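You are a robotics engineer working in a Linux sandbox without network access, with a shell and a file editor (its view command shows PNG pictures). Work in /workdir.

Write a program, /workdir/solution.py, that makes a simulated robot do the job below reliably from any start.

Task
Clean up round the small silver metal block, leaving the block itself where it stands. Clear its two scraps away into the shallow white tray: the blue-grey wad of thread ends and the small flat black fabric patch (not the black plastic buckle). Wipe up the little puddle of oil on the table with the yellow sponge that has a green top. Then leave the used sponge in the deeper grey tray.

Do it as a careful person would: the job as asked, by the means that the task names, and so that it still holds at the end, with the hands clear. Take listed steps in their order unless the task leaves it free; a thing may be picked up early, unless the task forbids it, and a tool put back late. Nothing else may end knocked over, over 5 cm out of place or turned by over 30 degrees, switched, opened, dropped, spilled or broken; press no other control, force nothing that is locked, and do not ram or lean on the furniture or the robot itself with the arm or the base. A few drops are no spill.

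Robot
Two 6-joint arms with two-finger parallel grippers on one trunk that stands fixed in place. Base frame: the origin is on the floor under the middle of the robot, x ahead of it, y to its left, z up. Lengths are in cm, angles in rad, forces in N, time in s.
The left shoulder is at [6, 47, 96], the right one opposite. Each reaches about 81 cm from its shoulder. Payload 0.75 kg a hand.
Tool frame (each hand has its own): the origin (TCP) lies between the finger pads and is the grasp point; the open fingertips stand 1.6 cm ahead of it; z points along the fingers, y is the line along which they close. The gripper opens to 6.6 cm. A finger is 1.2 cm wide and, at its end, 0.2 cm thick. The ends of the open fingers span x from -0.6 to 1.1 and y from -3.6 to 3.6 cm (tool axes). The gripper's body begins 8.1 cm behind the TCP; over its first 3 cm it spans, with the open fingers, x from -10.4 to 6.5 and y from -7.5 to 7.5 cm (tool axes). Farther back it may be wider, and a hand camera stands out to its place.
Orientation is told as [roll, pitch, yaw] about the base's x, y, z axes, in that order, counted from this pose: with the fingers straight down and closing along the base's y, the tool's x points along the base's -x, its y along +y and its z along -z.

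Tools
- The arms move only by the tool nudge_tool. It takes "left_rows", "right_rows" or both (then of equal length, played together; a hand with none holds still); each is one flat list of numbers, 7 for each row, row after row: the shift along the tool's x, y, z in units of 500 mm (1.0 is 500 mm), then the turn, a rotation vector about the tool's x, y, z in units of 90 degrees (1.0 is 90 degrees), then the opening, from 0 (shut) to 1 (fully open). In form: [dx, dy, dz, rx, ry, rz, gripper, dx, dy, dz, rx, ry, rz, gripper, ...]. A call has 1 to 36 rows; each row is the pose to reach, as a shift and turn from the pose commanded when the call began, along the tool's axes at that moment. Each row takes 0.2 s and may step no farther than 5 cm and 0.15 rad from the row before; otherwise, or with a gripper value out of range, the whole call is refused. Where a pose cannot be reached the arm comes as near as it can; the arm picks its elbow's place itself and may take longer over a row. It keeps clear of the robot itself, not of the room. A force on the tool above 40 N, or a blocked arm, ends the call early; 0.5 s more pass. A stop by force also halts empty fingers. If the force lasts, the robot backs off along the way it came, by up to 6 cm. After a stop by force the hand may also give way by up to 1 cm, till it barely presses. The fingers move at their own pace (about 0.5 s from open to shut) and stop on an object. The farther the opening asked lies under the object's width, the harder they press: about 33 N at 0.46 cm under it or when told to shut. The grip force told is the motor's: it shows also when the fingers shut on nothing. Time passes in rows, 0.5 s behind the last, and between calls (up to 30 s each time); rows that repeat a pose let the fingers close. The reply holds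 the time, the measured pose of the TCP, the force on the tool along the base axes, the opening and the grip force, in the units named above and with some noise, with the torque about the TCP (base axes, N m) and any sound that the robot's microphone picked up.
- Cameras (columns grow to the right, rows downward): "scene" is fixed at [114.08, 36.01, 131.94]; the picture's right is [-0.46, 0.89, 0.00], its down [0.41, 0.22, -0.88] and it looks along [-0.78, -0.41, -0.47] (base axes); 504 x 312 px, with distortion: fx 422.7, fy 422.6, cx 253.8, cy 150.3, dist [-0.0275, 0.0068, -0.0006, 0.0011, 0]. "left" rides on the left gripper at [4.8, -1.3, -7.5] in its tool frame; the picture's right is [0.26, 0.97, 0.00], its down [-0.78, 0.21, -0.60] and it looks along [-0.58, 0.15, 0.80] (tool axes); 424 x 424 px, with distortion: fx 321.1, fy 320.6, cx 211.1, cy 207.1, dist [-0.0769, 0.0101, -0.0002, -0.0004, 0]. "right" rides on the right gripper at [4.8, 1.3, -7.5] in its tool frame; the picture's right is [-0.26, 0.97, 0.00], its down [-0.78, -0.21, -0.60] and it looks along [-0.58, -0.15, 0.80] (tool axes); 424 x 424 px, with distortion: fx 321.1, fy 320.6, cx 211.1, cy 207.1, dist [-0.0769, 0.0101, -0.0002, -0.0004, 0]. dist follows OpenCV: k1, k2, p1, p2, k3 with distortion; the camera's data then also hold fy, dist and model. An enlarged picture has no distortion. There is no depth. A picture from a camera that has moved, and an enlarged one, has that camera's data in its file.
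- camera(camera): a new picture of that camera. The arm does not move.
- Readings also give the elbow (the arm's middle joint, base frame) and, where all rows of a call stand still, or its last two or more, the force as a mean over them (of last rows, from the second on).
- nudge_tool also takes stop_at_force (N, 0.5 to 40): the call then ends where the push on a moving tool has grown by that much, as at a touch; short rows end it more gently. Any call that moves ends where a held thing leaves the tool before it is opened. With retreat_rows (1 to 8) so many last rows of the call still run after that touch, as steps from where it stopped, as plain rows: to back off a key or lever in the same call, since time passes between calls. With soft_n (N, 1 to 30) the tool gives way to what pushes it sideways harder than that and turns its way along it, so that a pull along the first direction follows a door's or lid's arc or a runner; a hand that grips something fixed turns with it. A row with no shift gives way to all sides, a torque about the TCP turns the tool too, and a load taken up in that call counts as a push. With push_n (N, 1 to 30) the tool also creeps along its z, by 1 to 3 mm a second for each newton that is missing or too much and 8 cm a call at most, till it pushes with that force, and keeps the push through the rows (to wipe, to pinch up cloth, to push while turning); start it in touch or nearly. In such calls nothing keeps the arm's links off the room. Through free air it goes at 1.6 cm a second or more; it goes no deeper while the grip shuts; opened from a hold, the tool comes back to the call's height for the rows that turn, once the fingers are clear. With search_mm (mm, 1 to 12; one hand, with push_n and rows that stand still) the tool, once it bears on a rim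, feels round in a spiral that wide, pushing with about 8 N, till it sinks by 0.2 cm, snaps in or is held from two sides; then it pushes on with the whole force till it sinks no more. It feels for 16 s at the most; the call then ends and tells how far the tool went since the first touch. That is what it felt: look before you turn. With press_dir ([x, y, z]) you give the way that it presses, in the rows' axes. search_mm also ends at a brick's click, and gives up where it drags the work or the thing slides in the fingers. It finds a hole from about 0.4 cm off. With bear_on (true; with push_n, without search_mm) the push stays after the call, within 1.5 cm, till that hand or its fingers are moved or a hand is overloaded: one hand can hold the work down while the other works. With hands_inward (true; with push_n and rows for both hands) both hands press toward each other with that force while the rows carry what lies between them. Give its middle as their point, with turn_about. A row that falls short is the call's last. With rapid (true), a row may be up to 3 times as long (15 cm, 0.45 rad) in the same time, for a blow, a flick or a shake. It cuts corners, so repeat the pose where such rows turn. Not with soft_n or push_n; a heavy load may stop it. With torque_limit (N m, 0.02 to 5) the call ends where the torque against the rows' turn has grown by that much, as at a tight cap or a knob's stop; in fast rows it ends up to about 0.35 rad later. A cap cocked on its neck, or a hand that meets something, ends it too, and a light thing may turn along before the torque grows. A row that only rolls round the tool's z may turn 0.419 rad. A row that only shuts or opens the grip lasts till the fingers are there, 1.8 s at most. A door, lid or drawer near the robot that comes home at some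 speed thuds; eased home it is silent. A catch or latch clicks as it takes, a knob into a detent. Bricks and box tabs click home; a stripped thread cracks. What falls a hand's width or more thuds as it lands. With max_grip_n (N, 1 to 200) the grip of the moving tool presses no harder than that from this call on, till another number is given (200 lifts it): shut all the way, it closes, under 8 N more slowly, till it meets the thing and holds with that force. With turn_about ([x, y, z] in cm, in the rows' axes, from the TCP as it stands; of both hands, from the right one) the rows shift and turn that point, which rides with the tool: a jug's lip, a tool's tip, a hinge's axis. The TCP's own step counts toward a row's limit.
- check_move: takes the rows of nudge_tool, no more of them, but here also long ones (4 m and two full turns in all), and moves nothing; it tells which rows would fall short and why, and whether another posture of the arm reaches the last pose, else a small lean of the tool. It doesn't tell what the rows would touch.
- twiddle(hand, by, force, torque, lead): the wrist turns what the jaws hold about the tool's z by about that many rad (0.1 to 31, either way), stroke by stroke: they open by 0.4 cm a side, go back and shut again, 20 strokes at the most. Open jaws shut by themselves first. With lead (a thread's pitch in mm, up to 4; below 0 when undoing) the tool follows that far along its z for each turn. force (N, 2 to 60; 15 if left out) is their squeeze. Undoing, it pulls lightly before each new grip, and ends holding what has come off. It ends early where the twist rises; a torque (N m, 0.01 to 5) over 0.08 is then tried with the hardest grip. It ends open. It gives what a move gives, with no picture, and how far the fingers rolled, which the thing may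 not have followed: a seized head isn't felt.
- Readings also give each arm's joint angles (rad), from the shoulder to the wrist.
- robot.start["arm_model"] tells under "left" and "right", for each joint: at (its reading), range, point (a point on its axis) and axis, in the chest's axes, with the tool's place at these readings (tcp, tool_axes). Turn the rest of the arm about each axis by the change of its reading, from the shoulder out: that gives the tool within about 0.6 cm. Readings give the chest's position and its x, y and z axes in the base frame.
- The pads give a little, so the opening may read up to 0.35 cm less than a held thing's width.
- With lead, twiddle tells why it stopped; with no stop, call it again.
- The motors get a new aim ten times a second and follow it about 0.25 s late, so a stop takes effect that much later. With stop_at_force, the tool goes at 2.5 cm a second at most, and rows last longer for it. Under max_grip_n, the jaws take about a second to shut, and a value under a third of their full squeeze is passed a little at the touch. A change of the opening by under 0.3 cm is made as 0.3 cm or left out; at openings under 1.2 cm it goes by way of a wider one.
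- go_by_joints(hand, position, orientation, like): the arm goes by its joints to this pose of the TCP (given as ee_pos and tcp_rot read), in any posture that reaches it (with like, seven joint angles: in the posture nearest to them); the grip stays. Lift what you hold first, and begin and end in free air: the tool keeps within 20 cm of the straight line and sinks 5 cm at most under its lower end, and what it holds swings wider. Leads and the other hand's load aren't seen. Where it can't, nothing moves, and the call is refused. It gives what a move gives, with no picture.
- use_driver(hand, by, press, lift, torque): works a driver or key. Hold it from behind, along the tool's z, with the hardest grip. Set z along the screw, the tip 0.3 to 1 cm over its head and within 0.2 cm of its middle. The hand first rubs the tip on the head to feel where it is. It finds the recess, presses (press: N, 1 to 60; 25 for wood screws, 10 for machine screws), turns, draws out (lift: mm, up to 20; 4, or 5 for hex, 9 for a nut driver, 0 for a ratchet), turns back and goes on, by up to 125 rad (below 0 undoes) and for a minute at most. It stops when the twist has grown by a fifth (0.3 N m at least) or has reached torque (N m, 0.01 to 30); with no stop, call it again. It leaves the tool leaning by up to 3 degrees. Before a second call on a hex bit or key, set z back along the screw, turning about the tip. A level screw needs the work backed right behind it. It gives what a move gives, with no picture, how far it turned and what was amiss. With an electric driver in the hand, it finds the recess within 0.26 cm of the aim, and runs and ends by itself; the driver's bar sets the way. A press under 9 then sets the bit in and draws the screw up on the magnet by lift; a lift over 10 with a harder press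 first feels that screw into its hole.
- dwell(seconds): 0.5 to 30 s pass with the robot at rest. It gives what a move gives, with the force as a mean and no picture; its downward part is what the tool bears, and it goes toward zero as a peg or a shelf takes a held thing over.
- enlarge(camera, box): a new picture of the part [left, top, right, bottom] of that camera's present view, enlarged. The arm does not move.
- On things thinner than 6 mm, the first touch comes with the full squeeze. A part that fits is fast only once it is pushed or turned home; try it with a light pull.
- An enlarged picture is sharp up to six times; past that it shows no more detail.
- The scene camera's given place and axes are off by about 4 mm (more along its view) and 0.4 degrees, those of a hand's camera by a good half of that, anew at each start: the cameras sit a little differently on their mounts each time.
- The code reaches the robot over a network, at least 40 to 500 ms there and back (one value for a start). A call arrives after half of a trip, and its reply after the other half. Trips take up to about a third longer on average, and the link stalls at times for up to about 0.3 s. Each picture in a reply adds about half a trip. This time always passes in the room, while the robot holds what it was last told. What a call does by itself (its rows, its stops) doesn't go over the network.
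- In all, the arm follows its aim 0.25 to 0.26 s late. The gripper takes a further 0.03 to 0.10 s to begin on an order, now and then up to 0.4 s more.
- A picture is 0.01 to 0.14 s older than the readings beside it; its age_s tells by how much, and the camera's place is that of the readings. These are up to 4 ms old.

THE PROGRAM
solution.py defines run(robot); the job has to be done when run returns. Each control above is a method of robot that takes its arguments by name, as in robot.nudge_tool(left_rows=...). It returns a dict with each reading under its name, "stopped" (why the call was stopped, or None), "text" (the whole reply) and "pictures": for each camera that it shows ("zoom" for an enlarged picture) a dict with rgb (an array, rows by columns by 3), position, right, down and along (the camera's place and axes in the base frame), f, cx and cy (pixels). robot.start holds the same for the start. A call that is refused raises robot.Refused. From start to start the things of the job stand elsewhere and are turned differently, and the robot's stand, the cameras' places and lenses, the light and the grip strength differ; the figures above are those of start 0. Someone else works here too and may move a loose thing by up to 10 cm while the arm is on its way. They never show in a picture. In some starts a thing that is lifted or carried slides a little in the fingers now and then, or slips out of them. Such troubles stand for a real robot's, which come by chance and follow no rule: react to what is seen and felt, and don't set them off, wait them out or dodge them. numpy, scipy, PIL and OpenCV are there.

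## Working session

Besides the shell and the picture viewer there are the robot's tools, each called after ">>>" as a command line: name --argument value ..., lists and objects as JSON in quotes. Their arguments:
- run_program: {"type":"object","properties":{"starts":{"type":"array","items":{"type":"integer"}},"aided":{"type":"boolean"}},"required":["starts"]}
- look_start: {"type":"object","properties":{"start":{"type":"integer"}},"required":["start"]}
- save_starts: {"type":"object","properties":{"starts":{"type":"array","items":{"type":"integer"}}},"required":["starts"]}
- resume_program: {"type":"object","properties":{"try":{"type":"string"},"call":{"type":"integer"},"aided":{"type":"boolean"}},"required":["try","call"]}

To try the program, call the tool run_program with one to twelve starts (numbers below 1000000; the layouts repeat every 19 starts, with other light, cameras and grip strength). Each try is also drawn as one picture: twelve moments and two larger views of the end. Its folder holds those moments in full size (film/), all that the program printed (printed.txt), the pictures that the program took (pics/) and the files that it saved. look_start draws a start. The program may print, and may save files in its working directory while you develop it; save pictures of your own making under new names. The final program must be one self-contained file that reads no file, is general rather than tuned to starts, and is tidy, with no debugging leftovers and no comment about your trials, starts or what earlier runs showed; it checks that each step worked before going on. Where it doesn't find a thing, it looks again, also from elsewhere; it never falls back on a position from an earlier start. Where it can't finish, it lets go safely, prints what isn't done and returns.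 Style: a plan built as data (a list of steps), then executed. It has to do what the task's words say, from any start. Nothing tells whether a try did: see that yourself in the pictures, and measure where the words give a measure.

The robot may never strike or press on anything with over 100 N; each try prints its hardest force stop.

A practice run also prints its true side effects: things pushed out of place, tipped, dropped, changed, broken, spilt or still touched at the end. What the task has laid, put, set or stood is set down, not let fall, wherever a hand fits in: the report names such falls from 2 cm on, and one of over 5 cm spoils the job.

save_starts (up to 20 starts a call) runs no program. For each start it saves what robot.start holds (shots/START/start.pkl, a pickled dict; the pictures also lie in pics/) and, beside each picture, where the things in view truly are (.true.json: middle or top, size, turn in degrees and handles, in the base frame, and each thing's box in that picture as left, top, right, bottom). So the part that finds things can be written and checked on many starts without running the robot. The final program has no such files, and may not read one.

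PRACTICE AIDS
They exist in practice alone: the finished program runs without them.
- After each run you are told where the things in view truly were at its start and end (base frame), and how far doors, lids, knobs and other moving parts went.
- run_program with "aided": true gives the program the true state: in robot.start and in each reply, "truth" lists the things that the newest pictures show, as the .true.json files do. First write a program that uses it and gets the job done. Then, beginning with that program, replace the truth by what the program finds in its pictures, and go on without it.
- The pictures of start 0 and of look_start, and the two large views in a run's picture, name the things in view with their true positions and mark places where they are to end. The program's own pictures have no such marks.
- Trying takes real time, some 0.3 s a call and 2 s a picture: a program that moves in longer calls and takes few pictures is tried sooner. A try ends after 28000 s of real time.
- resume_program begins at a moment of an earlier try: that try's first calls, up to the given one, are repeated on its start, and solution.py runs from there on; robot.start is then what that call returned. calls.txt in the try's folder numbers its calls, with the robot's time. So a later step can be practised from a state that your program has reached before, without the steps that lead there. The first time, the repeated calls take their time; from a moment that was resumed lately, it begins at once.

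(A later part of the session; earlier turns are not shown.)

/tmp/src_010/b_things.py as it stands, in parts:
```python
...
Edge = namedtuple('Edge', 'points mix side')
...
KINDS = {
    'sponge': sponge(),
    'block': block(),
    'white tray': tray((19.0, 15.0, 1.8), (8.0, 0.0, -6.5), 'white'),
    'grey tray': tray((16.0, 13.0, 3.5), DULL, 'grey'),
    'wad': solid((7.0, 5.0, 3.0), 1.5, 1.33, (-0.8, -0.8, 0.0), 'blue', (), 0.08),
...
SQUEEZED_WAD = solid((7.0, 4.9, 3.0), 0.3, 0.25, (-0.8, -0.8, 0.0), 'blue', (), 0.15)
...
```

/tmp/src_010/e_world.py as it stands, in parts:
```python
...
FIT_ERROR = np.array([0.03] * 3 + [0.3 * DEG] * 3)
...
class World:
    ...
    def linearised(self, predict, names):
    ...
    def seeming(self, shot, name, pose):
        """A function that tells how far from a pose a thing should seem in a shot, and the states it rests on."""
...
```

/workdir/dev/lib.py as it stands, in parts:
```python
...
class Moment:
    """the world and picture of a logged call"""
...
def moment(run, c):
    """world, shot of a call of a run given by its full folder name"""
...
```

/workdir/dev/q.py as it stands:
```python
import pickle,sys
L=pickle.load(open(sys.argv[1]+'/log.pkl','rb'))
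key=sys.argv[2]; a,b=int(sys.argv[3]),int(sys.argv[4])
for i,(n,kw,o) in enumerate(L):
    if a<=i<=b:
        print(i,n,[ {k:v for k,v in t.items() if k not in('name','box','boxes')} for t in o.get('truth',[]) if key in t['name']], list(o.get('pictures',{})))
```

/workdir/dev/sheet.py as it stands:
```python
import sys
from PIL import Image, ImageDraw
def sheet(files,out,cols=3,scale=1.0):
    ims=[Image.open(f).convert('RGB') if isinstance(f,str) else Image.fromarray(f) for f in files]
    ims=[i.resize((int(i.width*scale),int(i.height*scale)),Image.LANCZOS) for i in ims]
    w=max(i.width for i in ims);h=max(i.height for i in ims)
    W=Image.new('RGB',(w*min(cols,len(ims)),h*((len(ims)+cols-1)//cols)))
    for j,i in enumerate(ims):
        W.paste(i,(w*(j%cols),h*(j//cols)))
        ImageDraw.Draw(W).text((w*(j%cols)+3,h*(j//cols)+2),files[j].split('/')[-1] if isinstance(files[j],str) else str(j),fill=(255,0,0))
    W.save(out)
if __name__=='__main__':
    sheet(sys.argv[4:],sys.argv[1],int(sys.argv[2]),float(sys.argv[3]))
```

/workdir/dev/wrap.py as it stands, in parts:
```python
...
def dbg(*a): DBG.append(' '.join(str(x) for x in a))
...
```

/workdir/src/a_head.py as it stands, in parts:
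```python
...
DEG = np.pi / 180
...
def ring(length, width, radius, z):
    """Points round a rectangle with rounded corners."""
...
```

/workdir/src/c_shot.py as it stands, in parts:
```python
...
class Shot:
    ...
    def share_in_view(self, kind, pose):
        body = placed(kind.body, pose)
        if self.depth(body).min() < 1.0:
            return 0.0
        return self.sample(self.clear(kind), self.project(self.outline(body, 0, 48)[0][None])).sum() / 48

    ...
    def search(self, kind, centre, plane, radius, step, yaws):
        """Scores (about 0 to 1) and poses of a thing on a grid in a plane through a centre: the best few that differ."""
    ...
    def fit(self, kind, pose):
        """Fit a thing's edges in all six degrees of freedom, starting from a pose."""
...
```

```bash
cd /workdir; cat > dev/t27.py <<'E'
from lib import *
import collections
old=KINDS['block']; new=old._replace(edges=[Edge(ring(12,7,.4,2.0),(7,0,-7),0),Edge(ring(11.85,6.85,.4,0.22),(1.5,1,0),1)])
R=collections.defaultdict(list)
for run in sorted(glob.glob('/workdir/runs/012_*')):
    if run.endswith(('12','14')): continue
    lines=open(run+'/dbg.txt').read().split('\n')
    calls=sorted({int(l.split()[0]) for l in lines if ' look ' in l or ' adopt ' in l})
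    L,W=pickle.load(open(run+'/log.pkl','rb')),pickle.load(open(run+'/worlds.pkl','rb')); Moment.cache[run]=L,W
    keys=sorted(W)
    for c in calls:
        if c not in W or c<16: continue
        w,e,s=moment(run,c); cam='scene' if s.camera=='scene' else 'hand'
        for n in sorted(w.lying):
          for lab,k in ([('old',old),('new',new)] if n=='block' else [('',w.kinds[n])]):
            if s.share_in_view(k,w[n])<0.5: continue
            across=np.linalg.svd((w[n][:3]-s.position)[None])[2][1:]
            sc,p=s.search(k,w[n][:3],across,1.5,.25,w[n][3]+np.array([0,-3,3])*DEG)[0]
            f=s.fit(k,p) if sc>.25 else None
            key=(cam,n+lab+('*' if k is SQUEEZED_WAD else ''))
            if f is None or f.quality<.7: R[key].append([np.nan]*6); continue
            pred,names=w.seeming(s,n,f.pose); v,sl=w.linearised(pred,names); news=f.offset-v; S=sl@w.covariance@sl.T+f.covariance+np.diag(FIT_ERROR**2)
            ray=w[n][:3]-s.position; r=np.linalg.norm(ray); u=ray/r
            R[key].append([100*news[:3]@u/r,100*np.sqrt(u@S[:3,:3]@u)/r,news@np.linalg.solve(S,news),f.quality,r,100*np.sqrt(u@f.covariance[:3,:3]@u)/r])
for k in sorted(R):
    a=np.array(R[k]); ok=a[~np.isnan(a[:,0])]
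    if len(ok): print(k,len(a),len(ok),'range err%% mean %.2f sd %.2f expect %.2f fit %.2f'%(ok[:,0].mean(),ok[:,0].std(),np.sqrt((ok[:,1]**2).mean()),np.median(ok[:,5])),'chi',np.percentile(ok[:,2],[50,90,100]),'q',np.percentile(ok[:,3],[10,50]))
E
time python3 dev/t27.py
```

```text
('hand', 'blocknew') 60 42 range err% mean 1.39 sd 1.88 expect 3.48 fit 1.25 chi [ 3.    6.33 21.27] q [0.92 0.99]
('hand', 'blockold') 60 7 range err% mean -1.37 sd 1.33 expect 2.57 fit 2.08 chi [3.81 6.29 7.9 ] q [0.71 0.75]
('hand', 'grey tray') 9 6 range err% mean 0.54 sd 1.50 expect 5.83 fit 3.86 chi [1.37 3.77 4.56] q [0.9  0.93]
('hand', 'patch') 60 53 range err% mean 0.76 sd 1.71 expect 3.03 fit 0.90 chi [ 0.7   4.97 20.29] q [0.83 1.  ]
('hand', 'sponge') 39 37 range err% mean 0.20 sd 1.05 expect 2.09 fit 0.66 chi [2.4  6.06 7.39] q [0.99 1.  ]
('hand', 'wad') 51 43 range err% mean 0.61 sd 1.62 expect 2.96 fit 1.50 chi [ 3.78 13.65 41.78] q [0.87 0.93]
('hand', 'wad*') 23 23 range err% mean -0.11 sd 0.79 expect 3.14 fit 2.22 chi [0.78 2.06 5.05] q [0.97 1.  ]
('hand', 'white tray') 25 12 range err% mean 3.46 sd 3.69 expect 6.29 fit 4.10 chi [ 2.28  7.47 64.49] q [0.79 0.94]
('scene', 'blocknew') 79 77 range err% mean 0.50 sd 1.01 expect 3.37 fit 2.50 chi [ 1.52  6.24 13.73] q [0.97 0.99]
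('scene', 'blockold') 79 70 range err% mean -1.68 sd 1.79 expect 3.19 fit 2.29 chi [ 2.59  7.   17.73] q [0.79 0.89]
('scene', 'grey tray') 49 49 range err% mean -0.52 sd 0.40 expect 1.17 fit 0.91 chi [0.94 2.73 5.25] q [0.84 0.97]
('scene', 'patch') 92 87 range err% mean -0.04 sd 0.64 expect 3.44 fit 0.99 chi [ 0.19 22.48 38.64] q [0.91 1.  ]
('scene', 'sponge') 49 49 range err% mean 0.57 sd 0.41 expect 1.04 fit 0.79 chi [ 2.06  3.7  10.87] q [1. 1.]
('scene', 'wad') 7 5 range err% mean -1.12 sd 0.73 expect 1.73 fit 1.60 chi [15.64 22.3  23.9 ] q [0.82 0.91]
('scene', 'wad*') 103 102 range err% mean 0.04 sd 0.52 expect 2.44 fit 1.88 chi [ 2.21  8.91 16.2 ] q [0.89 1.  ]
('scene', 'white tray') 88 86 range err% mean 0.23 sd 0.54 expect 1.39 fit 1.06 chi [  0.39   4.62 120.8 ] q [0.94 1.  ]
real	0m32.806s
user	0m31.926s
sys	0m1.036s
```

```bash
cd /workdir; sed -e "s/^            ray=w/            if news@np.linalg.solve(S,news)>14 and lab!='old': print(run[-7:],c,key,round(news@np.linalg.solve(S,news)),news[:3],news[3:]\/DEG,'sd',np.sqrt(np.diag(S))[3:]\/DEG,round(f.quality,2))\n            ray=w/" dev/t27.py > dev/t28.py; python3 dev/t28.py | grep -v range
```

```text
start10 19 ('scene', 'wad') 24 [0.28 0.52 0.43] [-7.74 -3.51  5.01] sd [2.69 1.85 4.14] 0.91
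start10 165 ('scene', 'patch') 22 [0.08 0.18 0.05] [-2.28  1.91 -1.  ] sd [0.89 0.78 1.62] 0.96
start13 17 ('hand', 'blocknew') 21 [ 0.15  0.44 -1.3 ] [ 3.23  1.33 -1.05] sd [2.   2.33 2.41] 0.96
start13 88 ('scene', 'patch') 29 [ 0.58 -0.27  0.29] [0.96 3.25 5.94] sd [1.21 0.84 6.18] 0.96
start13 147 ('scene', 'patch') 21 [ 0.02 -0.05  0.05] [1.34 3.31 1.38] sd [1.4  0.95 1.15] 0.95
start13 155 ('scene', 'patch') 24 [ 0.11 -0.17  0.17] [0.93 3.12 1.25] sd [1.2  0.84 1.08] 0.97
start13 156 ('scene', 'patch') 25 [ 0.08 -0.12  0.12] [1.18 3.08 1.23] sd [1.2  0.84 1.58] 0.96
start13 156 ('scene', 'wad*') 15 [ 0.37 -0.43  0.2 ] [2.   4.5  3.93] sd [5.03 4.9  3.77] 0.85
start16 17 ('hand', 'wad') 42 [-0.91  0.87  0.66] [ -0.91  -1.27 -10.69] sd [3.87 3.47 3.21] 0.84
start16 21 ('hand', 'wad') 14 [ 0.38 -0.8  -0.22] [-1.59  1.73  9.37] sd [2.85 2.61 4.37] 0.99
start16 24 ('hand', 'wad') 15 [ 0.28 -0.11  0.3 ] [-1.42 -6.18  1.49] sd [3.09 2.24 2.26] 0.92
_start3 19 ('hand', 'wad') 15 [-0.24 -0.04 -0.11] [-0.36 -6.2   0.17] sd [2.9  2.   2.06] 0.94
_start4 17 ('scene', 'wad') 20 [0.16 0.07 0.23] [-8.47 -3.95  4.32] sd [2.99 1.92 4.69] 0.87
_start5 76 ('scene', 'patch') 33 [0.92 0.31 0.87] [2.44 2.27 2.28] sd [0.86 0.99 6.21] 0.98
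_start5 78 ('scene', 'patch') 32 [1.27 0.1  0.83] [ 2.36  2.34 -1.73] sd [ 0.87  0.99 28.67] 0.97
_start5 90 ('hand', 'white tray') 64 [ 1.18  1.27 -0.01] [-2.32  1.39 -4.76] sd [0.95 0.71 2.28] 0.81
_start5 142 ('scene', 'patch') 15 [-0.43  0.58  0.02] [0.15 0.21 0.46] sd [0.92 0.95 1.37] 1.0
_start5 144 ('scene', 'patch') 39 [1.03 0.59 0.84] [ 2.46  2.37 -1.23] sd [0.87 0.99 1.32] 0.98
_start5 145 ('scene', 'patch') 33 [1.03 0.51 0.81] [ 2.37  2.37 -1.1 ] sd [0.87 0.99 1.74] 0.98
_start5 147 ('scene', 'patch') 34 [1.45 0.16 0.97] [ 2.66  2.2  -1.06] sd [ 0.87  0.99 28.67] 0.97
_start6 17 ('scene', 'wad') 16 [0.4  0.77 0.41] [-6.92 -1.93  6.71] sd [2.62 1.55 4.96] 0.91
_start6 34 ('scene', 'white tray') 67 [ 0.21  1.31 -0.27] [-2.53  0.84  1.1 ] sd [0.76 0.95 1.65] 0.94
_start6 46 ('scene', 'white tray') 121 [-0.37 -2.45  0.04] [ 2.62 -0.21 -1.02] sd [0.62 0.99 1.69] 0.77
_start6 72 ('scene', 'white tray') 18 [ 0.07 -0.1   0.21] [-1.68  0.19  0.58] sd [0.5  0.8  1.54] 0.91
_start6 84 ('hand', 'blocknew') 18 [-0.19 -0.45  0.32] [2.42 1.03 1.62] sd [2.56 1.98 2.28] 0.98
_start6 90 ('hand', 'patch') 20 [ 3.19 -2.39 -0.79] [-0.5   3.03 -5.74] sd [2.98 1.99 5.12] 1.0
_start6 145 ('scene', 'wad*') 15 [-0.4   0.49 -0.04] [-3.06  0.93 -0.31] sd [2.34 1.91 2.98] 1.0
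_start6 149 ('scene', 'wad*') 16 [-0.39  0.49 -0.06] [-3.22  0.89 -0.28] sd [2.34 1.9  2.99] 1.0
_start9 61 ('scene', 'patch') 22 [0.93 0.76 0.56] [-2.49 -0.17  2.22] sd [0.66 0.8  6.27] 0.95
_start9 127 ('scene', 'patch') 20 [0.91 0.71 0.46] [-2.83  0.14  2.42] sd [0.75 0.9  1.84] 0.91
_start9 133 ('scene', 'patch') 23 [0.54 0.34 0.25] [-1.88  1.59 -1.99] sd [0.73 0.85 1.92] 0.91
_start9 134 ('scene', 'patch') 19 [0.87 0.66 0.45] [-2.34 -0.    1.75] sd [0.66 0.8  2.11] 0.93
```

```bash
cd /workdir; grep -h "adopt white tray\|adopt grey tray" runs/012_start{6,1,4,9}/dbg.txt | cut -c1-210; python3 dev/sheet.py /tmp/s.png 3 1.0 runs/012_start6/d034.jpg runs/012_start6/d046.jpg runs/012_start5/d090.jpg; sed -n '/^100 /,/^125 /p' runs/012_start1/dbg.txt | cut -c1-200
```

```text
7 adopt white tray True white 0.43/0.78/0.8 0.39/0.68/0.9 0.26/0.62/0.8 0.32/0.79/0.8 0.40/0.78/0.8 0.37/0.68/0.9 0.28/0.64/0.8 0.39/0.68/0.9 x18 [ 64.86 -29.31  80.     1.4 ] 
9 adopt grey tray True grey  0.54/0.96/0.8 x2 [53.21 20.8  80.01  0.25] T[53.0, 21.0, 81.7]y104.0t0
34 adopt white tray True white 0.35/0.76/0.7 0.59/0.91/0.6 0.47/0.76/0.6 0.47/0.84/0.5 0.44/0.76/0.6 0.60/0.94/0.6 0.49/0.91/0.6 0.48/0.77/0.6 0.40/0.82/0.5 0.51/0.92/0.6 0.48/0.77/0.6 0.44/0.70/0.5 0.44/0.67/0
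41 adopt white tray True white 0.45/0.92/0.7 0.46/0.91/0.7 0.39/0.70/0.8 0.26/0.91/0.7 0.45/0.92/0.7 0.25/0.58/0.7 x8 [ 65.97 -25.11  80.02   1.42] T[65.9, -24.3, 80.9]y81.0t0
46 adopt white tray True white 0.42/0.91/0.6 0.44/0.84/0.7 0.34/0.64/0.7 0.32/0.84/0.7 0.31/0.51/0.7 0.47/0.78/0.7 0.28/0.55/0.7 0.32/0.79/0.7 0.28/0.61/0.7 x2 [ 65.99 -24.84  80.02   1.42] T[65.9, -24.3, 80.9]
65 adopt white tray True white 0.30/0.75/0.9 0.46/0.85/0.9 0.44/0.76/0.8 0.39/0.77/0.9 0.64/0.94/0.9 x1 [ 66.19 -24.62  80.     1.42] T[65.9, -24.3, 80.9]y81.0t0
72 adopt white tray True white 0.74/0.90/0.9 0.66/0.88/0.9 0.45/0.85/0.9 0.39/0.68/0.9 0.35/0.60/0.9 0.34/0.67/0.9 x18 [ 66.18 -24.81  80.01   1.42] T[65.9, -24.3, 80.9]y81.0t0
120 adopt grey tray True grey  0.52/0.95/0.8 x1 [53.45 20.77 80.01  0.24] T[53.0, 21.0, 81.7]y104.0t0
123 adopt grey tray True grey  0.55/0.98/0.5 x1 [53.48 20.78 80.01  0.25] T[53.0, 21.0, 81.7]y104.0t0
149 adopt white tray True white 0.72/0.89/0.9 0.73/0.93/0.9 0.43/0.85/0.9 0.45/0.73/0.9 0.50/0.76/0.9 0.45/0.85/0.9 0.43/0.73/0.9 0.42/0.73/0.9 0.42/0.67/0.9 x14 [ 66.35 -24.98  80.02   1.42] 
150 adopt grey tray True grey  0.61/1.00/0.8 x1 [53.41 20.78 80.02  0.25] T[53.0, 21.0, 81.7]y104.0t0
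7 adopt white tray True white 0.73/0.99/0.9 x0 [ 68.99 -32.25  80.     0.  ] 
9 adopt grey tray True grey  0.53/0.99/0.8 x1 [53.22 28.67 80.    1.52] T[52.5, 28.7, 81.7]y-3.0t0
29 adopt white tray True white 0.79/0.99/0.9 x0 [ 68.02 -32.04  80.    -0.01] T[68.3, -31.7, 80.9]y180.0t0
32 adopt white tray True white 0.67/0.99/1.0 x0 [ 68.03 -32.11  80.    -0.01] T[68.3, -31.7, 80.9]y180.0t0
50 adopt white tray True white 0.63/0.99/0.8 x0 [ 68.14 -31.95  80.    -0.  ] T[68.3, -31.7, 80.9]y-180.0t0
54 adopt white tray True white 0.48/0.98/0.8 x0 [ 68.12 -32.04  80.    -0.  ] T[68.3, -31.7, 80.9]y-180.0t0
101 adopt grey tray True grey  0.53/0.97/0.8 x1 [52.35 29.11 80.    1.51] T[52.5, 28.7, 81.7]y-3.0t0
109 adopt grey tray True grey  0.50/0.92/0.6 0.46/0.92/0.6 0.32/0.73/0.5 0.32/0.52/0.7 0.30/0.91/0.6 0.46/0.91/0.6 0.33/0.53/0.7 0.25/0.91/0.6 0.21/0.36/0.7 0.43/0.92/0.6 0.32/0.53/0.6 0.22/0.72/0.6 0.28/0.92/0
129 adopt white tray True white 0.51/0.98/0.8 x1 [ 68.04 -31.98  79.99   0.  ] 
130 adopt grey tray True grey  0.39/0.99/0.8 x5 [51.15 29.51 80.01  1.49] T[51.2, 29.1, 81.7]y-5.0t0
7 adopt white tray True white 0.67/1.00/0.9 x1 [ 60.8  -28.85  80.     0.92] 
9 adopt grey tray True grey  0.46/1.00/1.0 x2 [47.79 24.55 80.01  1.28] T[47.8, 24.3, 81.7]y164.0t0
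30 adopt white tray True white 0.61/1.00/0.5 x1 [ 61.06 -28.58  80.02   0.92] T[61.0, -28.7, 80.9]y-127.0t0
34 adopt white tray True white 0.52/1.00/0.6 x1 [ 61.   -28.62  80.02   0.92] T[61.0, -28.7, 80.9]y-127.0t0
49 adopt white tray True white 0.60/1.00/0.8 x1 [ 61.12 -28.5   80.01   0.92] T[61.0, -28.7, 80.9]y-127.0t0
53 adopt white tray True white 0.58/1.00/0.9 x0 [ 61.09 -28.52  80.01   0.92] T[61.0, -28.7, 80.9]y-127.0t0
90 adopt grey tray True grey  0.43/0.97/1.0 x3 [48.27 24.45 80.    1.28] T[47.8, 24.3, 81.7]y164.0t0
93 adopt grey tray True grey  0.48/0.98/0.8 x1 [48.29 24.46 80.01  1.28] T[47.8, 24.3, 81.7]y164.0t0
114 adopt white tray True white 0.68/1.00/0.9 x0 [ 61.4  -28.68  80.01   0.92] 
115 adopt grey tray True grey  0.55/1.00/1.0 x2 [48.42 24.33 80.01  1.28] T[48.0, 24.2, 81.7]y164.0t0
6 adopt white tray True white 0.69/0.99/0.9 x0 [ 60.22 -30.04  80.     1.47] 
10 adopt grey tray True grey  0.43/0.90/0.8 0.31/0.90/0.8 0.26/0.91/0.8 0.26/0.90/0.8 0.43/0.91/0.8 0.30/0.90/0.8 0.17/0.41/0.6 0.17/0.43/0.6 0.15/0.38/0.5 0.16/0.39/0.5 x0 [52.77 29.69 80.    1.3 ] T[52.9, 29.
30 adopt white tray True white 0.78/1.00/0.9 x0 [ 59.8  -30.26  80.     1.46] T[60.5, -30.2, 80.9]y84.0t0
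34 adopt white tray True white 0.69/0.99/0.9 x0 [ 59.76 -30.28  80.     1.47] T[60.5, -30.2, 80.9]y84.0t0
50 adopt white tray True white 0.68/0.99/0.9 x0 [ 59.8  -30.27  79.99   1.47] T[60.5, -30.2, 80.9]y84.0t0
54 adopt white tray True white 0.61/0.99/0.8 x0 [ 59.78 -30.26  79.99   1.46] T[60.5, -30.2, 80.9]y84.0t0
99 adopt grey tray True grey  0.39/0.91/0.8 0.37/0.93/0.8 0.31/0.91/0.8 0.24/0.58/0.8 0.40/0.90/0.8 0.29/0.90/0.8 0.23/0.57/0.8 0.26/0.90/0.8 0.40/0.90/0.8 0.29/0.89/0.8 0.34/0.88/0.8 x1 [52.53 29.61 80.    1.2
106 adopt grey tray True grey  0.44/0.88/0.6 0.43/0.90/0.6 0.29/0.57/0.5 0.36/0.90/0.6 0.25/0.49/0.4 0.40/0.88/0.6 0.36/0.88/0.6 0.20/0.83/0.6 0.42/0.88/0.6 0.29/0.56/0.6 0.30/0.86/0.6 0.27/0.87/0.6 x0 [52.54 2
127 adopt white tray True white 0.66/0.99/0.8 x0 [ 60.01 -30.24  79.98   1.47] 
132 adopt grey tray True grey  0.45/0.92/0.8 0.47/0.93/0.8 0.37/0.92/0.8 0.26/0.89/0.7 0.43/0.92/0.8 0.31/0.92/0.8 0.25/0.90/0.7 0.27/0.92/0.8 0.25/0.90/0.7 0.25/0.91/0.8 0.20/0.86/0.8 0.25/0.91/0.8 x1 [52.52 2
100 OIL 0.0 
101 adopt grey tray True grey  0.53/0.97/0.8 x1 [52.35 29.11 80.    1.51] T[52.5, 28.7, 81.7]y-3.0t0
## carry [52.35 29.11 80.3   1.51]
102 t186 l 7 [53.31 11.59 87.66] err [-0.14  0.18 -0.84] F11 w 1.89 7.1 st 0.55 T[53.1, 10.6, 84.8]y-44.0t31 
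103 t188 l 3 [53.43 11.42 88.54] err [-0.03  0.02  0.03] F10 w 1.89 7.5 st 0.53 T[53.2, 10.4, 85.7]y-43.0t31 
104 t190 l 11 [52.21 28.9  88.56] err [-0.13 -0.07  0.06] F13 w 1.59 7.1 st 0.00 T[52.1, 28.1, 85.5]y-98.0t34 
109 adopt grey tray True grey  0.50/0.92/0.6 0.46/0.92/0.6 0.32/0.73/0.5 0.32/0.52/0.7 0.30/0.91/0.6 0.46/0.91/0.6 0.33/0.53/0.7 0.25/0.91/0.6 0.21/0.36/0.7 0.43/0.92/0.6 0.32/0.53/0.6 0.22/0.72/0.6 0
## put [52.35 29.11 80.3   1.51]
110 t196 l 6 [52.3  29.08 84.78] err [-0.04  0.11  0.27] F9 w 1.55 7.2 st 0.00 T[52.0, 28.6, 82.3]y-95.0t14 
111 t197 l 4 [52.55 28.92 84.03] err [ 0.21 -0.06  0.45] F18 w 1.59 7.7 st 0.00 T[52.1, 28.5, 82.0]y-94.0t5 
112 t198 l 3 [52.59 28.87 83.71] err [ 0.25 -0.1   0.41] F12 w 1.59 7.6 st 0.00 T[52.1, 28.5, 81.9]y-94.0t3 
113 t199 l 2 [52.59 28.88 83.64] err [ 0.24 -0.1   0.34] F12 w 1.59 7.6 st 0.00 T[52.1, 28.5, 81.9]y-94.0t2 
114 t200 l 2 [52.57 28.88 83.59] err [ 0.23 -0.09  0.29] F16 w 1.59 8.7 st 0.00 T[52.1, 28.5, 81.9]y-94.0t2 
115 t201 l 2 [52.55 28.88 83.59] err [ 0.21 -0.1   0.28] F15 w 1.59 8.3 st 0.00 T[52.1, 28.5, 81.9]y-94.0t2 
116 t202 l 2 [52.56 28.89 83.48] err [ 0.22 -0.08  0.17] F18 w 1.59 8.0 st 0.00 T[52.1, 28.4, 81.9]y-94.0t2 
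117 t204 l 3 [52.72 28.84 84.44] err [ 0.16 -0.05  0.17] F6 w 1.59 8.3 st 0.00 T[52.2, 28.4, 82.1]y-94.0t7 
118 t205 l 3 [52.79 28.83 84.58]   F6 w 6.55 0.2 st 0.00 T[51.0, 28.4, 82.0]y-94.0t2 
119 t207 l 3 [52.8  28.78 84.64]   F9 w 5.37 0.4 st 0.00 T[51.3, 28.4, 82.0]y-93.0t0 
120 t208 l 3 [52.82 28.76 84.68]   F9 w 6.55 0.1 st 0.00 T[50.9, 28.4, 82.0]y-93.0t1 
121 t210 l 5 [52.5  29.   86.99] err [-0.06  0.1  -0.38] F9 w 6.55 0.1 st 0.00 T[50.8, 28.5, 82.0]y-94.0t0 
122 t211 l 2 [52.54 28.81 87.4 ] err [-0.02 -0.08  0.03] F9 w 6.55 0.1 st 0.00 T[50.8, 28.5, 82.0]y-94.0t0 
123 t216 l 24 [ 24.18  29.04 107.78]   F15 w 6.55 0.1 st 0.00 T[50.8, 28.5, 82.0]y-94.0t0 
126 adopt sponge True spong 0.19/1.00/1.0 0.76/1.00/1.0 x3 [50.38 28.71 80.29  1.49] T[50.8, 28.5, 82.0]y-94.0t0
## look_round
127 adopt sponge True spong 0.79/1.00/1.0 x2 [50.33 28.69 80.29  1.49] T[50.8, 28.5, 82.0]y-94.0t0
128 adopt block True block 0.59/0.98/1.0 x3 [61.92 -8.74 79.97 -0.01] 
129 adopt white tray True white 0.51/0.98/0.8 x1 [ 68.04 -31.98  79.99   0.  ] 
130 adopt grey tray True grey  0.39/0.99/0.8 x5 [51.15 29.51 80.01  1.49] T[51.2, 29.1, 81.7]y-5.0t0
131 adopt wad True wad 0.91/1.00/1.0 x2 [ 70.75 -33.08  80.31  -0.65] T[70.9, -33.3, 81.9]y142^83.3
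132 adopt patch True patch 0.92/0.98/1.0 x1 [ 63.03 -30.07  80.31  -0.09] T[63.3, -30.1, 80.7]y-5.0t0
```

View /tmp/s.png

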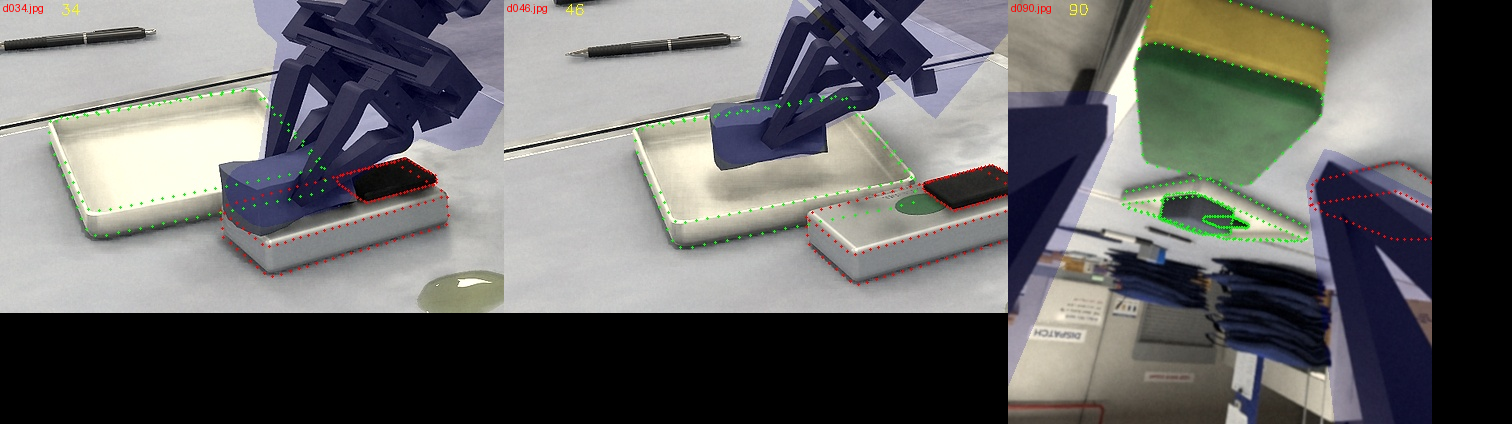

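```bash
cd /workdir; sed -n '/## pick sponge/,/^101 /p' runs/012_start1/dbg.txt | cut -c1-200; for s in 3 4 5 6 9 10 13 16; do echo == $s; sed -n '/## straddle/,/## look_round/p' runs/012_start$s/dbg.txt | grep " t[0-9]* [lr] " | sed -E 's/.* w ([0-9.]+) .*T\[.*, ([0-9.]+)\]y([-0-9.]+)t?([0-9]*).*/\1,\2,\4/' | tr '\n' ' '; echo; done
```

```text
## pick sponge cost 4.15 left turn 180 tilt 35
65 t116 l 35 [51.56  9.53 87.26]   F33 w 6.59 0.0 st 1.04 T[48.0, 5.2, 81.6]y-127.0t0 
66 look l sponge True spong 0.61/1.00/0.8 x1 rel [0.2  0.52 0.02] [47.88  5.58 80.    0.93] T[48.0, 5.2, 81.6]y-127.0t0
67 t118 l 2 [51.13 10.14 86.68] err [-0.09  0.06 -0.27] F36 w 6.59 0.1 st 0.84 T[48.0, 5.2, 81.6]y-127.0t0 
68 look l sponge True spong 0.80/0.98/1.0 x2 rel [-0.07  0.08  0.01] [47.84  5.58 80.    0.93] T[48.0, 5.2, 81.6]y-127.0t0
69 t120 l 7 [47.95  5.84 85.85] err [ 0.06  0.18 -0.2 ] F36 w 6.59 0.1 st 0.62 T[48.0, 5.2, 81.6]y-127.0t0 
70 look l sponge True spong 0.47/1.00/0.3 x1 rel [-0.05  0.06 -0.07] [47.83  5.61 80.    0.93] T[48.0, 5.2, 81.6]y-127.0t0
## straddle
71 t122 l 4 [47.02  6.08 86.76] err [-0.16 -0.13 -0.03] F27 w 6.59 0.0 st 0.00 T[48.0, 5.2, 81.6]y-127.0t0 
72 t123 l 4 [47.04  6.18 85.81] err [-0.15 -0.03  0.25] F5 w 6.59 0.0 st 0.00 T[48.0, 5.2, 81.6]y-127.0t0 
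73 t124 l 3 [47.25  6.22 85.16] err [ 0.06  0.01 -0.13] F10 w 6.59 0.1 st 0.00 T[48.0, 5.2, 81.6]y-127.0t0 
74 t126 l 3 [47.73  5.94 85.29] err [ 0.06  0.09 -0.  ] F24 w 6.59 0.3 st 0.00 T[48.1, 5.1, 81.6]y-127.0t1 
75 t128 l 9 [48.4   5.3  84.29] err [-0.06  0.03  0.05] F33 w 6.59 0.0 st 0.72 T[48.5, 4.9, 81.6]y-125.0t0 
76 t130 l 4 [48.49  5.09 82.99] err [ 0.04 -0.18 -0.11] F19 w 6.59 0.0 st 0.75 T[48.5, 4.9, 81.7]y-123.0t6 
77 t133 l 3 [48.41  5.02 83.01]   F13 w 4.22 6.3 st 0.74 T[48.6, 4.7, 81.7]y-124.0t8 
## carry [59.98  3.59 79.5   2.44]
78 t135 l 4 [48.68  5.01 85.17] err [0.27 0.   0.16] F19 w 3.51 5.6 st 0.86 T[48.8, 4.8, 82.9]y-124.0t20 
79 t140 l 19 [59.73  3.67 84.21] err [-0.35  0.17 -0.8 ] F31 w 2.74 6.7 st 0.45 T[59.5, 2.7, 82.0]y-42.0t16 
80 t141 l 4 [60.29  3.37 83.77] err [ 0.2  -0.12  0.76] F22 w 2.63 7.3 st 0.50 T[59.9, 2.5, 81.8]y-42.0t14 
81 t143 l 4 [60.31  3.33 83.38] err [ 0.23 -0.17  0.81] F11 w 2.66 7.5 st 0.49 T[59.9, 2.5, 81.7]y-42.0t12 
82 t144 l 3 [60.28  3.43 83.04] err [ 0.19 -0.07  0.54] F22 w 2.7 8.7 st 0.49 T[59.9, 2.5, 81.5]y-41.0t10 
83 t145 l 3 [60.21  3.41 82.92] err [ 0.12 -0.08  0.41] F28 w 2.7 9.6 st 0.49 T[59.9, 2.5, 81.5]y-41.0t10 
84 t146 l 2 [60.2   3.41 82.89] err [ 0.11 -0.08  0.38] F20 w 2.74 9.8 st 0.50 T[59.9, 2.5, 81.5]y-40.0t9 
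85 t154 l 36 [60.4   3.54 83.45] err [0.31 0.04 0.94] F30 w 2.66 8.0 st 0.49 T[60.0, 2.7, 81.7]y-41.0t15 
86 t155 l 1 [60.45  3.56 83.47]   F29 w 2.66 8.1 st 0.50 T[60.0, 2.8, 81.7]y-41.0t14 
## carry [51.55 10.66 79.5   2.44]
87 t157 l 4 [60.51  3.57 85.3 ] err [0.03 0.03 0.29] F15 w 2.26 6.9 st 0.59 T[60.3, 2.6, 82.7]y-40.0t27 
88 t159 l 7 [51.52 10.51 84.6 ] err [-0.14 -0.06 -0.41] F20 w 2.18 7.1 st 0.83 T[51.4, 9.4, 82.1]y-39.0t22 
89 OIL 4.8 [62.04  4.56 80.  ]
## carry [61.85  4.49 79.5   2.44]
90 t163 l 2 [51.54 10.65 84.68] err [ 0.04  0.15 -0.32] F15 w 2.18 7.1 st 0.83 T[51.4, 9.6, 82.2]y-40.0t22 
91 t164 l 2 [51.47 10.43 84.89] err [-0.03 -0.07 -0.11] F21 w 2.15 6.8 st 0.85 T[51.3, 9.5, 82.3]y-41.0t25 
92 t166 l 8 [61.94  4.5  84.8 ] err [-0.03  0.1  -0.2 ] F34 w 2.11 7.0 st 0.76 T[61.6, 3.5, 82.3]y-42.0t24 
93 t168 l 4 [62.21  4.54 84.19] err [0.25 0.15 0.58] F15 w 2.11 7.3 st 0.75 T[61.8, 3.5, 81.9]y-42.0t19 
94 t169 l 4 [62.27  4.5  83.68] err [0.31 0.1  0.69] F30 w 2.11 7.5 st 0.74 T[61.8, 3.5, 81.7]y-42.0t16 
95 t171 l 4 [62.43  4.49 83.47] err [0.46 0.09 0.97] F13 w 2.15 7.0 st 0.73 T[61.9, 3.5, 81.7]y-42.0t14 
96 t178 l 36 [62.19  4.22 83.75] err [ 0.23 -0.18  1.24] F33 w 2.04 7.7 st 0.76 T[61.5, 3.2, 81.8]y-43.0t13 
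97 t179 l 1 [62.27  4.2  83.73]   F33 w 2.04 7.6 st 0.78 T[61.5, 3.2, 81.7]y-44.0t12 
## carry [53.43 11.56 79.5   2.44]
98 t181 l 3 [62.39  4.26 84.89] err [ 0.1   0.09 -0.12] F33 w 1.92 7.8 st 0.95 T[61.9, 3.2, 82.3]y-42.0t24 
99 t183 l 7 [53.44 11.4  84.58] err [-0.09 -0.06 -0.43] F21 w 1.89 7.3 st 0.79 T[53.2, 10.1, 82.1]y-38.0t20 
100 OIL 0.0 
101 adopt grey tray True grey  0.53/0.97/0.8 x1 [52.35 29.11 80.    1.51] T[52.5, 28.7, 81.7]y-3.0t0
== 3
6.59,81.6,0 6.59,81.6,0 6.59,81.6,0 6.59,81.6,0 6.59,81.6,0 6.59,81.6,0 6.59,81.6,0 4.77,81.6,0 4.61,83.1,1 4.61,83.6,0 4.61,83.2,0 4.61,82.0,1 4.62,81.6,1 4.62,81.6,1 4.64,81.6,1 4.64,81.6,1 4.64,81.6,1 4.64,81.6,1 4.66,81.6,1 4.62,81.6,1 4.62,81.6,1 4.5,83.0,1 4.46,83.3,1 4.46,83.5,0 4.46,86.6,1 4.46,86.7,1 4.46,83.1,1 4.48,82.1,1 4.5,82.0,1 4.5,82.0,0 4.48,82.5,1 6.58,82.0,0 5.46,82.0,0 5.46,82.6,0 6.59,82.0,0 5.46,82.0,0 5.39,82.4,1 5.39,82.7,0 6.59,82.0,0 5.39,82.0,0 6.59,82.0,0 6.59,82.0,0 6.59,82.0,0 
== 4
6.61,81.6,0 6.61,81.6,0 6.61,81.6,0 6.61,81.6,0 6.61,81.7,2 6.61,81.6,0 6.61,81.6,0 4.44,81.6,0 4.17,83.4,1 3.92,83.8,1 3.85,82.3,1 3.85,81.7,1 3.88,81.6,0 3.88,81.6,1 3.88,81.6,0 3.85,81.6,1 3.85,81.6,1 3.81,83.0,1 3.81,83.3,1 3.81,86.7,1 3.81,87.1,0 3.81,82.6,1 3.81,82.1,1 3.85,82.0,1 3.81,82.3,1 6.61,82.0,0 5.49,82.0,0 5.49,82.8,0 6.61,82.0,0 5.46,82.0,0 5.46,82.8,1 6.61,82.0,0 5.39,82.0,0 6.61,82.0,0 6.61,82.0,0 6.61,82.0,0 
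== 5
6.6,81.6,0 6.6,81.6,0 6.6,81.6,0 6.6,81.6,0 6.6,81.6,0 6.6,81.6,0 6.6,81.6,0 6.6,81.6,0 4.84,81.6,1 4.18,85.5,2 4.18,86.7,4 4.18,85.3,3 4.18,84.2,3 4.18,82.6,3 4.18,81.7,2 4.2,81.6,1 4.2,81.6,1 4.18,81.6,1 4.18,81.6,1 4.18,82.9,3 4.18,83.4,3 4.18,83.6,3 4.18,86.9,3 4.18,87.0,3 4.18,82.9,3 4.18,82.0,1 4.18,82.4,3 6.58,82.0,0 5.5,82.0,0 5.5,82.6,0 6.6,82.0,0 5.5,82.0,0 5.48,82.5,1 6.58,82.0,0 5.43,82.0,0 5.43,82.7,1 6.6,82.0,0 5.39,82.0,0 6.6,82.0,0 6.6,82.0,0 6.6,82.0,0 
== 6
6.6,81.6,0 6.6,81.6,0 6.6,81.6,0 6.6,81.6,0 6.6,81.6,1 6.6,81.6,0 4.89,81.6,0 4.75,83.1,1 4.75,83.5,1 4.77,83.8,2 4.77,82.4,2 4.79,81.6,0 4.79,81.6,0 4.79,81.6,0 4.8,81.6,0 4.81,81.5,1 4.81,81.5,1 4.82,81.5,1 4.79,81.6,1 4.78,81.6,1 4.77,83.0,1 4.77,83.9,2 4.77,84.1,1 4.77,86.8,2 4.77,87.2,1 4.77,83.1,1 4.78,82.0,1 4.79,82.0,1 4.77,82.3,2 4.77,82.9,2 6.57,82.0,0 5.45,82.0,0 5.45,82.2,1 6.6,82.0,0 5.45,82.0,0 5.45,82.7,1 6.6,82.0,1 5.43,82.0,0 6.6,82.0,0 6.6,82.0,0 6.6,82.0,0 
== 9
6.59,81.6,0 6.59,81.6,0 6.59,81.6,0 6.59,81.6,1 6.59,81.7,1 6.59,81.6,0 6.59,81.6,0 4.62,81.6,0 4.01,83.4,1 3.82,83.4,1 3.82,82.3,1 3.84,81.7,1 3.86,81.6,1 3.86,81.6,1 3.89,81.6,1 3.89,81.6,1 3.89,81.6,1 3.89,81.6,1 3.84,81.6,1 3.84,81.6,1 3.82,82.5,1 3.82,83.0,1 3.82,83.5,1 3.82,86.4,1 3.82,87.0,0 3.82,82.7,1 3.84,82.0,0 3.86,82.0,1 3.82,82.1,1 6.59,82.0,0 5.31,82.0,0 5.31,82.5,0 5.31,82.9,1 6.59,82.0,1 5.52,82.0,1 5.27,82.2,1 6.57,82.0,0 5.42,82.0,0 6.59,82.0,0 6.59,82.0,0 6.59,82.0,0 6.59,82.0,0 
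== 10
6.6,81.6,0 6.6,81.6,0 6.6,81.6,0 6.6,81.6,0 6.6,81.6,0 6.6,81.6,1 6.6,81.6,1 4.89,81.6,0 4.75,83.5,1 4.75,83.7,1 4.75,82.5,1 4.76,81.6,1 4.76,81.6,0 4.77,81.6,1 4.78,81.6,1 4.78,81.6,1 4.78,81.5,1 4.76,81.6,1 4.76,81.6,1 4.75,83.1,1 4.75,83.4,1 4.75,87.0,1 4.75,86.7,1 4.75,82.9,1 4.76,82.0,0 4.76,82.0,0 4.75,82.6,0 6.6,82.0,1 5.3,82.0,1 5.3,82.4,1 6.6,82.0,0 5.23,82.1,0 5.23,82.4,1 5.23,82.5,1 6.6,82.0,1 5.43,82.1,1 6.6,82.0,0 6.6,82.0,0 6.6,82.0,0 6.6,82.0,0 
== 13
6.6,81.6,0 6.6,81.6,0 6.6,81.6,0 6.6,81.6,0 6.6,81.6,0 6.58,81.6,0 6.56,81.6,0 4.86,81.6,0 4.32,84.9,2 4.3,84.9,2 4.3,83.6,2 4.3,82.3,2 4.32,81.6,1 4.33,81.6,1 4.33,81.6,0 4.33,81.6,0 4.35,81.5,0 4.35,81.5,0 4.32,81.6,1 4.32,81.6,1 4.28,82.7,2 4.28,82.9,2 4.28,83.1,1 4.28,86.6,2 4.28,86.5,1 4.28,82.4,2 4.32,82.0,0 4.33,82.0,0 4.28,82.6,2 6.6,82.0,0 5.46,82.0,0 5.46,82.3,1 6.54,82.0,0 5.39,82.0,0 6.6,82.0,0 6.6,82.0,0 6.6,82.0,0 
== 16
6.6,81.6,0 6.6,81.6,0 6.6,81.6,0 6.6,81.6,0 6.6,81.6,0 6.6,81.6,0 6.6,81.6,0 4.71,81.6,0 4.25,83.2,0 3.84,83.8,1 3.78,82.6,0 3.81,81.7,1 3.84,81.6,0 3.84,81.6,0 3.84,81.6,1 3.84,81.6,0 3.81,81.6,1 3.81,81.6,1 3.78,82.7,1 3.78,83.4,0 3.78,83.2,0 3.78,86.5,0 3.78,86.6,1 3.78,82.5,0 3.81,82.1,0 3.81,82.0,1 3.81,82.0,1 3.78,82.8,1 6.57,82.0,0 5.46,82.0,0 6.6,82.0,0 5.27,82.0,0 5.24,82.6,1 6.6,82.0,1 5.39,82.0,0 6.6,82.0,0 6.6,82.0,0 6.6,82.0,0 
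```

```bash
cd /workdir; ls runs/012_start1/film runs/012_start1/pics | head -60 | tr '\n' ' '; python3 dev/q.py runs/012_start1 sponge 74 79 | cut -c1-420; python3 dev/sheet.py /tmp/s.png 3 1.0 runs/012_start1/d066.jpg runs/012_start1/d070.jpg runs/012_start1/d089.jpg runs/012_start1/d100.jpg runs/012_start1/pics/101_zoom.png runs/012_start1/pics/105_zoom.png
```

```text
runs/012_start1/film: 00_0s.png 01_9s.png 02_18s.png 03_29s.png 04_48s.png 05_73s.png 06_94s.png 07_105s.png 08_133s.png 09_154s.png 10_190s.png 11_219s.png  runs/012_start1/pics: 000_left.json 000_left.png 000_right.json 000_right.png 000_scene.json 000_scene.png 004_scene.json 004_scene.png 005_zoom.json 005_zoom.png 006_zoom.json 006_zoom.png 007_scene.json 007_scene.png 008_zoom.json 008_zoom.png 009_scene.json 009_scene.png 010_zoom.json 010_zoom.png 011_scene.json 011_scene.png 012_zoom.json 012_zoom.png 013_scene.json 013_scene.png 014_zoom.json 014_zoom.png 015_zoom.json 015_zoom.png 016_scene.json 016_scene.png 017_zoom.json 017_zoom.png 018_left.json 018_left.png 019_right.json 019_right.png 022_right.json 022_right.png 024_right.json 024_right.png 026_right.json 026_right.png 033_zoom.json 74 nudge_tool [{'centre': [48.1, 5.1, 81.6], 'size': [9.5, 6.5, 3.2], 'yaw': -127.0, 'tilt': 1, 'foot_top_z': [80.0, 83.3]}] []
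75 nudge_tool [{'centre': [48.5, 4.9, 81.6], 'size': [9.5, 6.5, 3.2], 'yaw': -125.0, 'tilt': 0, 'foot_top_z': [80.0, 83.2]}] []
76 nudge_tool [{'centre': [48.5, 4.9, 81.7], 'size': [9.5, 6.5, 3.2], 'yaw': -123.0, 'tilt': 6, 'foot_top_z': [79.7, 83.7]}] []
77 nudge_tool [{'centre': [48.6, 4.7, 81.7], 'size': [9.5, 6.5, 3.2], 'yaw': -124.0, 'tilt': 8, 'foot_top_z': [79.6, 83.7]}] []
78 nudge_tool [{'centre': [48.8, 4.8, 82.9], 'size': [9.5, 6.5, 3.2], 'yaw': -124.0, 'tilt': 20, 'foot_top_z': [80.0, 85.8]}] []
79 nudge_tool [{'centre': [59.5, 2.7, 82.0], 'size': [9.5, 6.5, 3.2], 'yaw': -42.0, 'tilt': 16, 'foot_top_z': [79.5, 84.5]}] []Traceback (most recent call last):
  File "/workdir/dev/sheet.py", line 13, in <module>
    sheet(sys.argv[4:],sys.argv[1],int(sys.argv[2]),float(sys.argv[3]))
    ~~~~~^^^^^^^^^^^^^^^^^^^^^^^^^^^^^^^^^^^^^^^^^^^^^^^^^^^^^^^^^^^^^^
  File "/workdir/dev/sheet.py", line 4, in sheet
    ims=[Image.open(f).convert('RGB') if isinstance(f,str) else Image.fromarray(f) for f in files]
         ~~~~~~~~~~^^^
    fp = builtins.open(filename, "rb")
FileNotFoundError: [Errno 2] No such file or directory: 'runs/012_start1/pics/101_zoom.png'
```

```bash
cd /workdir; python3 - <<'E'
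import pickle,sys
sys.path.insert(0,'dev')
from sheet import sheet
L=pickle.load(open('runs/012_start1/log.pkl','rb'))
sheet(['runs/012_start1/d066.jpg','runs/012_start1/d070.jpg']+[list(L[c][2]['pictures'].values())[0]['rgb'] for c in (89,100,105)]+['runs/012_start1/film/08_133s.png'],'/tmp/s.png',3,1.0)
E
```

```text
(no output)
```

View /tmp/s.png

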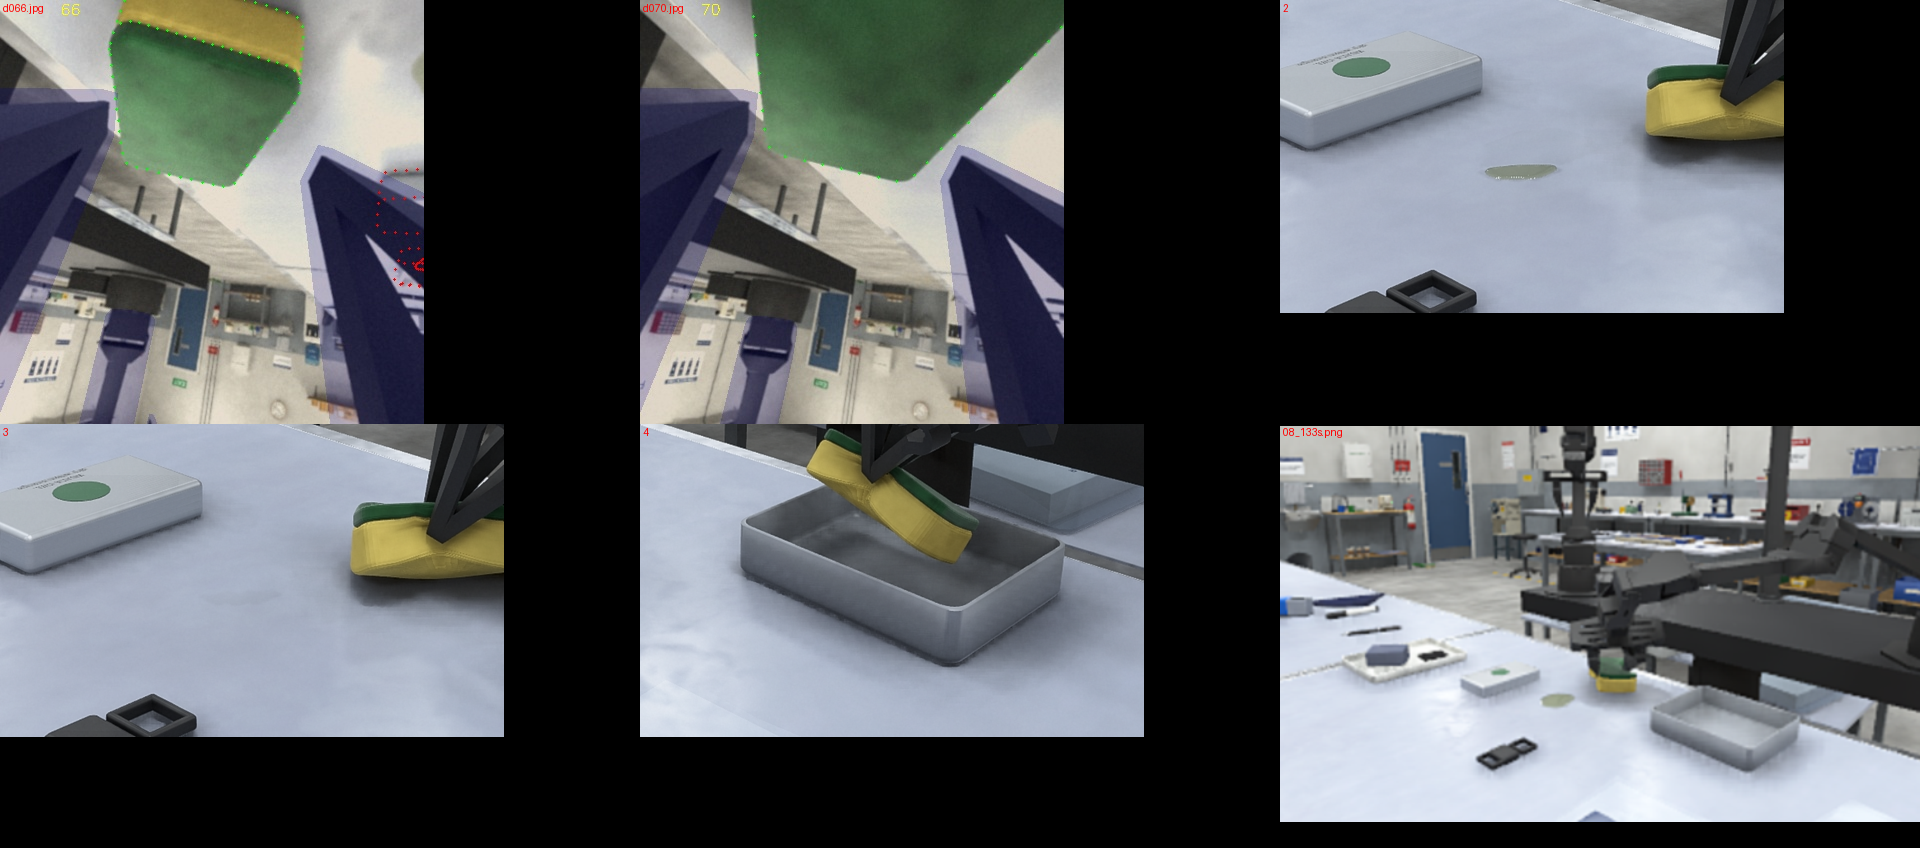

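```bash
cd /workdir; python3 - <<'E'
import glob,re
for run in sorted(glob.glob('runs/01*')):
    cur=None;out=[]
    for l in open(run+'/dbg.txt'):
        if l.startswith('## pick'):
            cur=[l.split()[2],[]];out.append(cur)
        m=re.search(r' w ([\d.]+) ([\d.]+) ',l)
        if m and cur and float(m[2])>4.5: cur[1].append(float(m[1]))
    print(run[5:],' '.join(f"{n[0]}:{w[0]:.1f}-{min(w):.1f}" for n,w in out if w))
E
```

```text
010_start0 w:3.0-2.9 p:3.6-3.6 s:4.6-4.3
010_start11 w:3.0-2.8 p:3.6-3.6 s:4.7-3.8 s:4.5-3.5
010_start7 w:3.0-2.8 p:3.7-3.7 s:4.9-4.8 s:4.8-4.2
010_start8 w:2.8-2.8 p:3.7-3.7 s:4.9-4.6 s:4.8-4.2
011_start0 s:4.9-4.8 s:4.7-4.4 s:4.9-4.7 s:4.9-4.8 s:1.8-1.8
011_start11 s:4.4-3.6 s:4.6-3.9 s:4.5-3.8 s:4.6-3.8 s:4.7-4.0 s:4.7-3.9 s:4.8-4.0 s:4.8-4.2 s:4.2-3.5
012_start1 w:3.0-2.8 p:3.7-3.7 s:4.2-1.6
012_start10 w:2.9-2.8 w:2.9-2.8 p:3.6-3.6 s:4.9-4.8
012_start12 
012_start13 w:2.9-2.8 p:3.7-3.7 s:4.9-4.3
012_start14 
012_start15 w:2.9-2.8 w:3.0-2.9 w:3.0-2.8 w:2.9-2.9 w:2.9-2.9 w:2.9-2.9
012_start16 w:2.9-2.8 p:3.7-3.7 s:4.7-3.8
012_start3 w:2.9-2.8 p:3.7-3.7 s:4.8-4.5
012_start4 w:2.8-2.8 p:3.6-3.6 s:4.4-3.8
012_start5 w:2.8-2.7 p:3.6-3.6 s:4.8-4.2
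012_start6 w:3.0-2.8 p:3.7-3.7 s:4.9-4.8
012_start9 w:3.0-2.8 p:3.7-3.7 s:4.6-3.8
```

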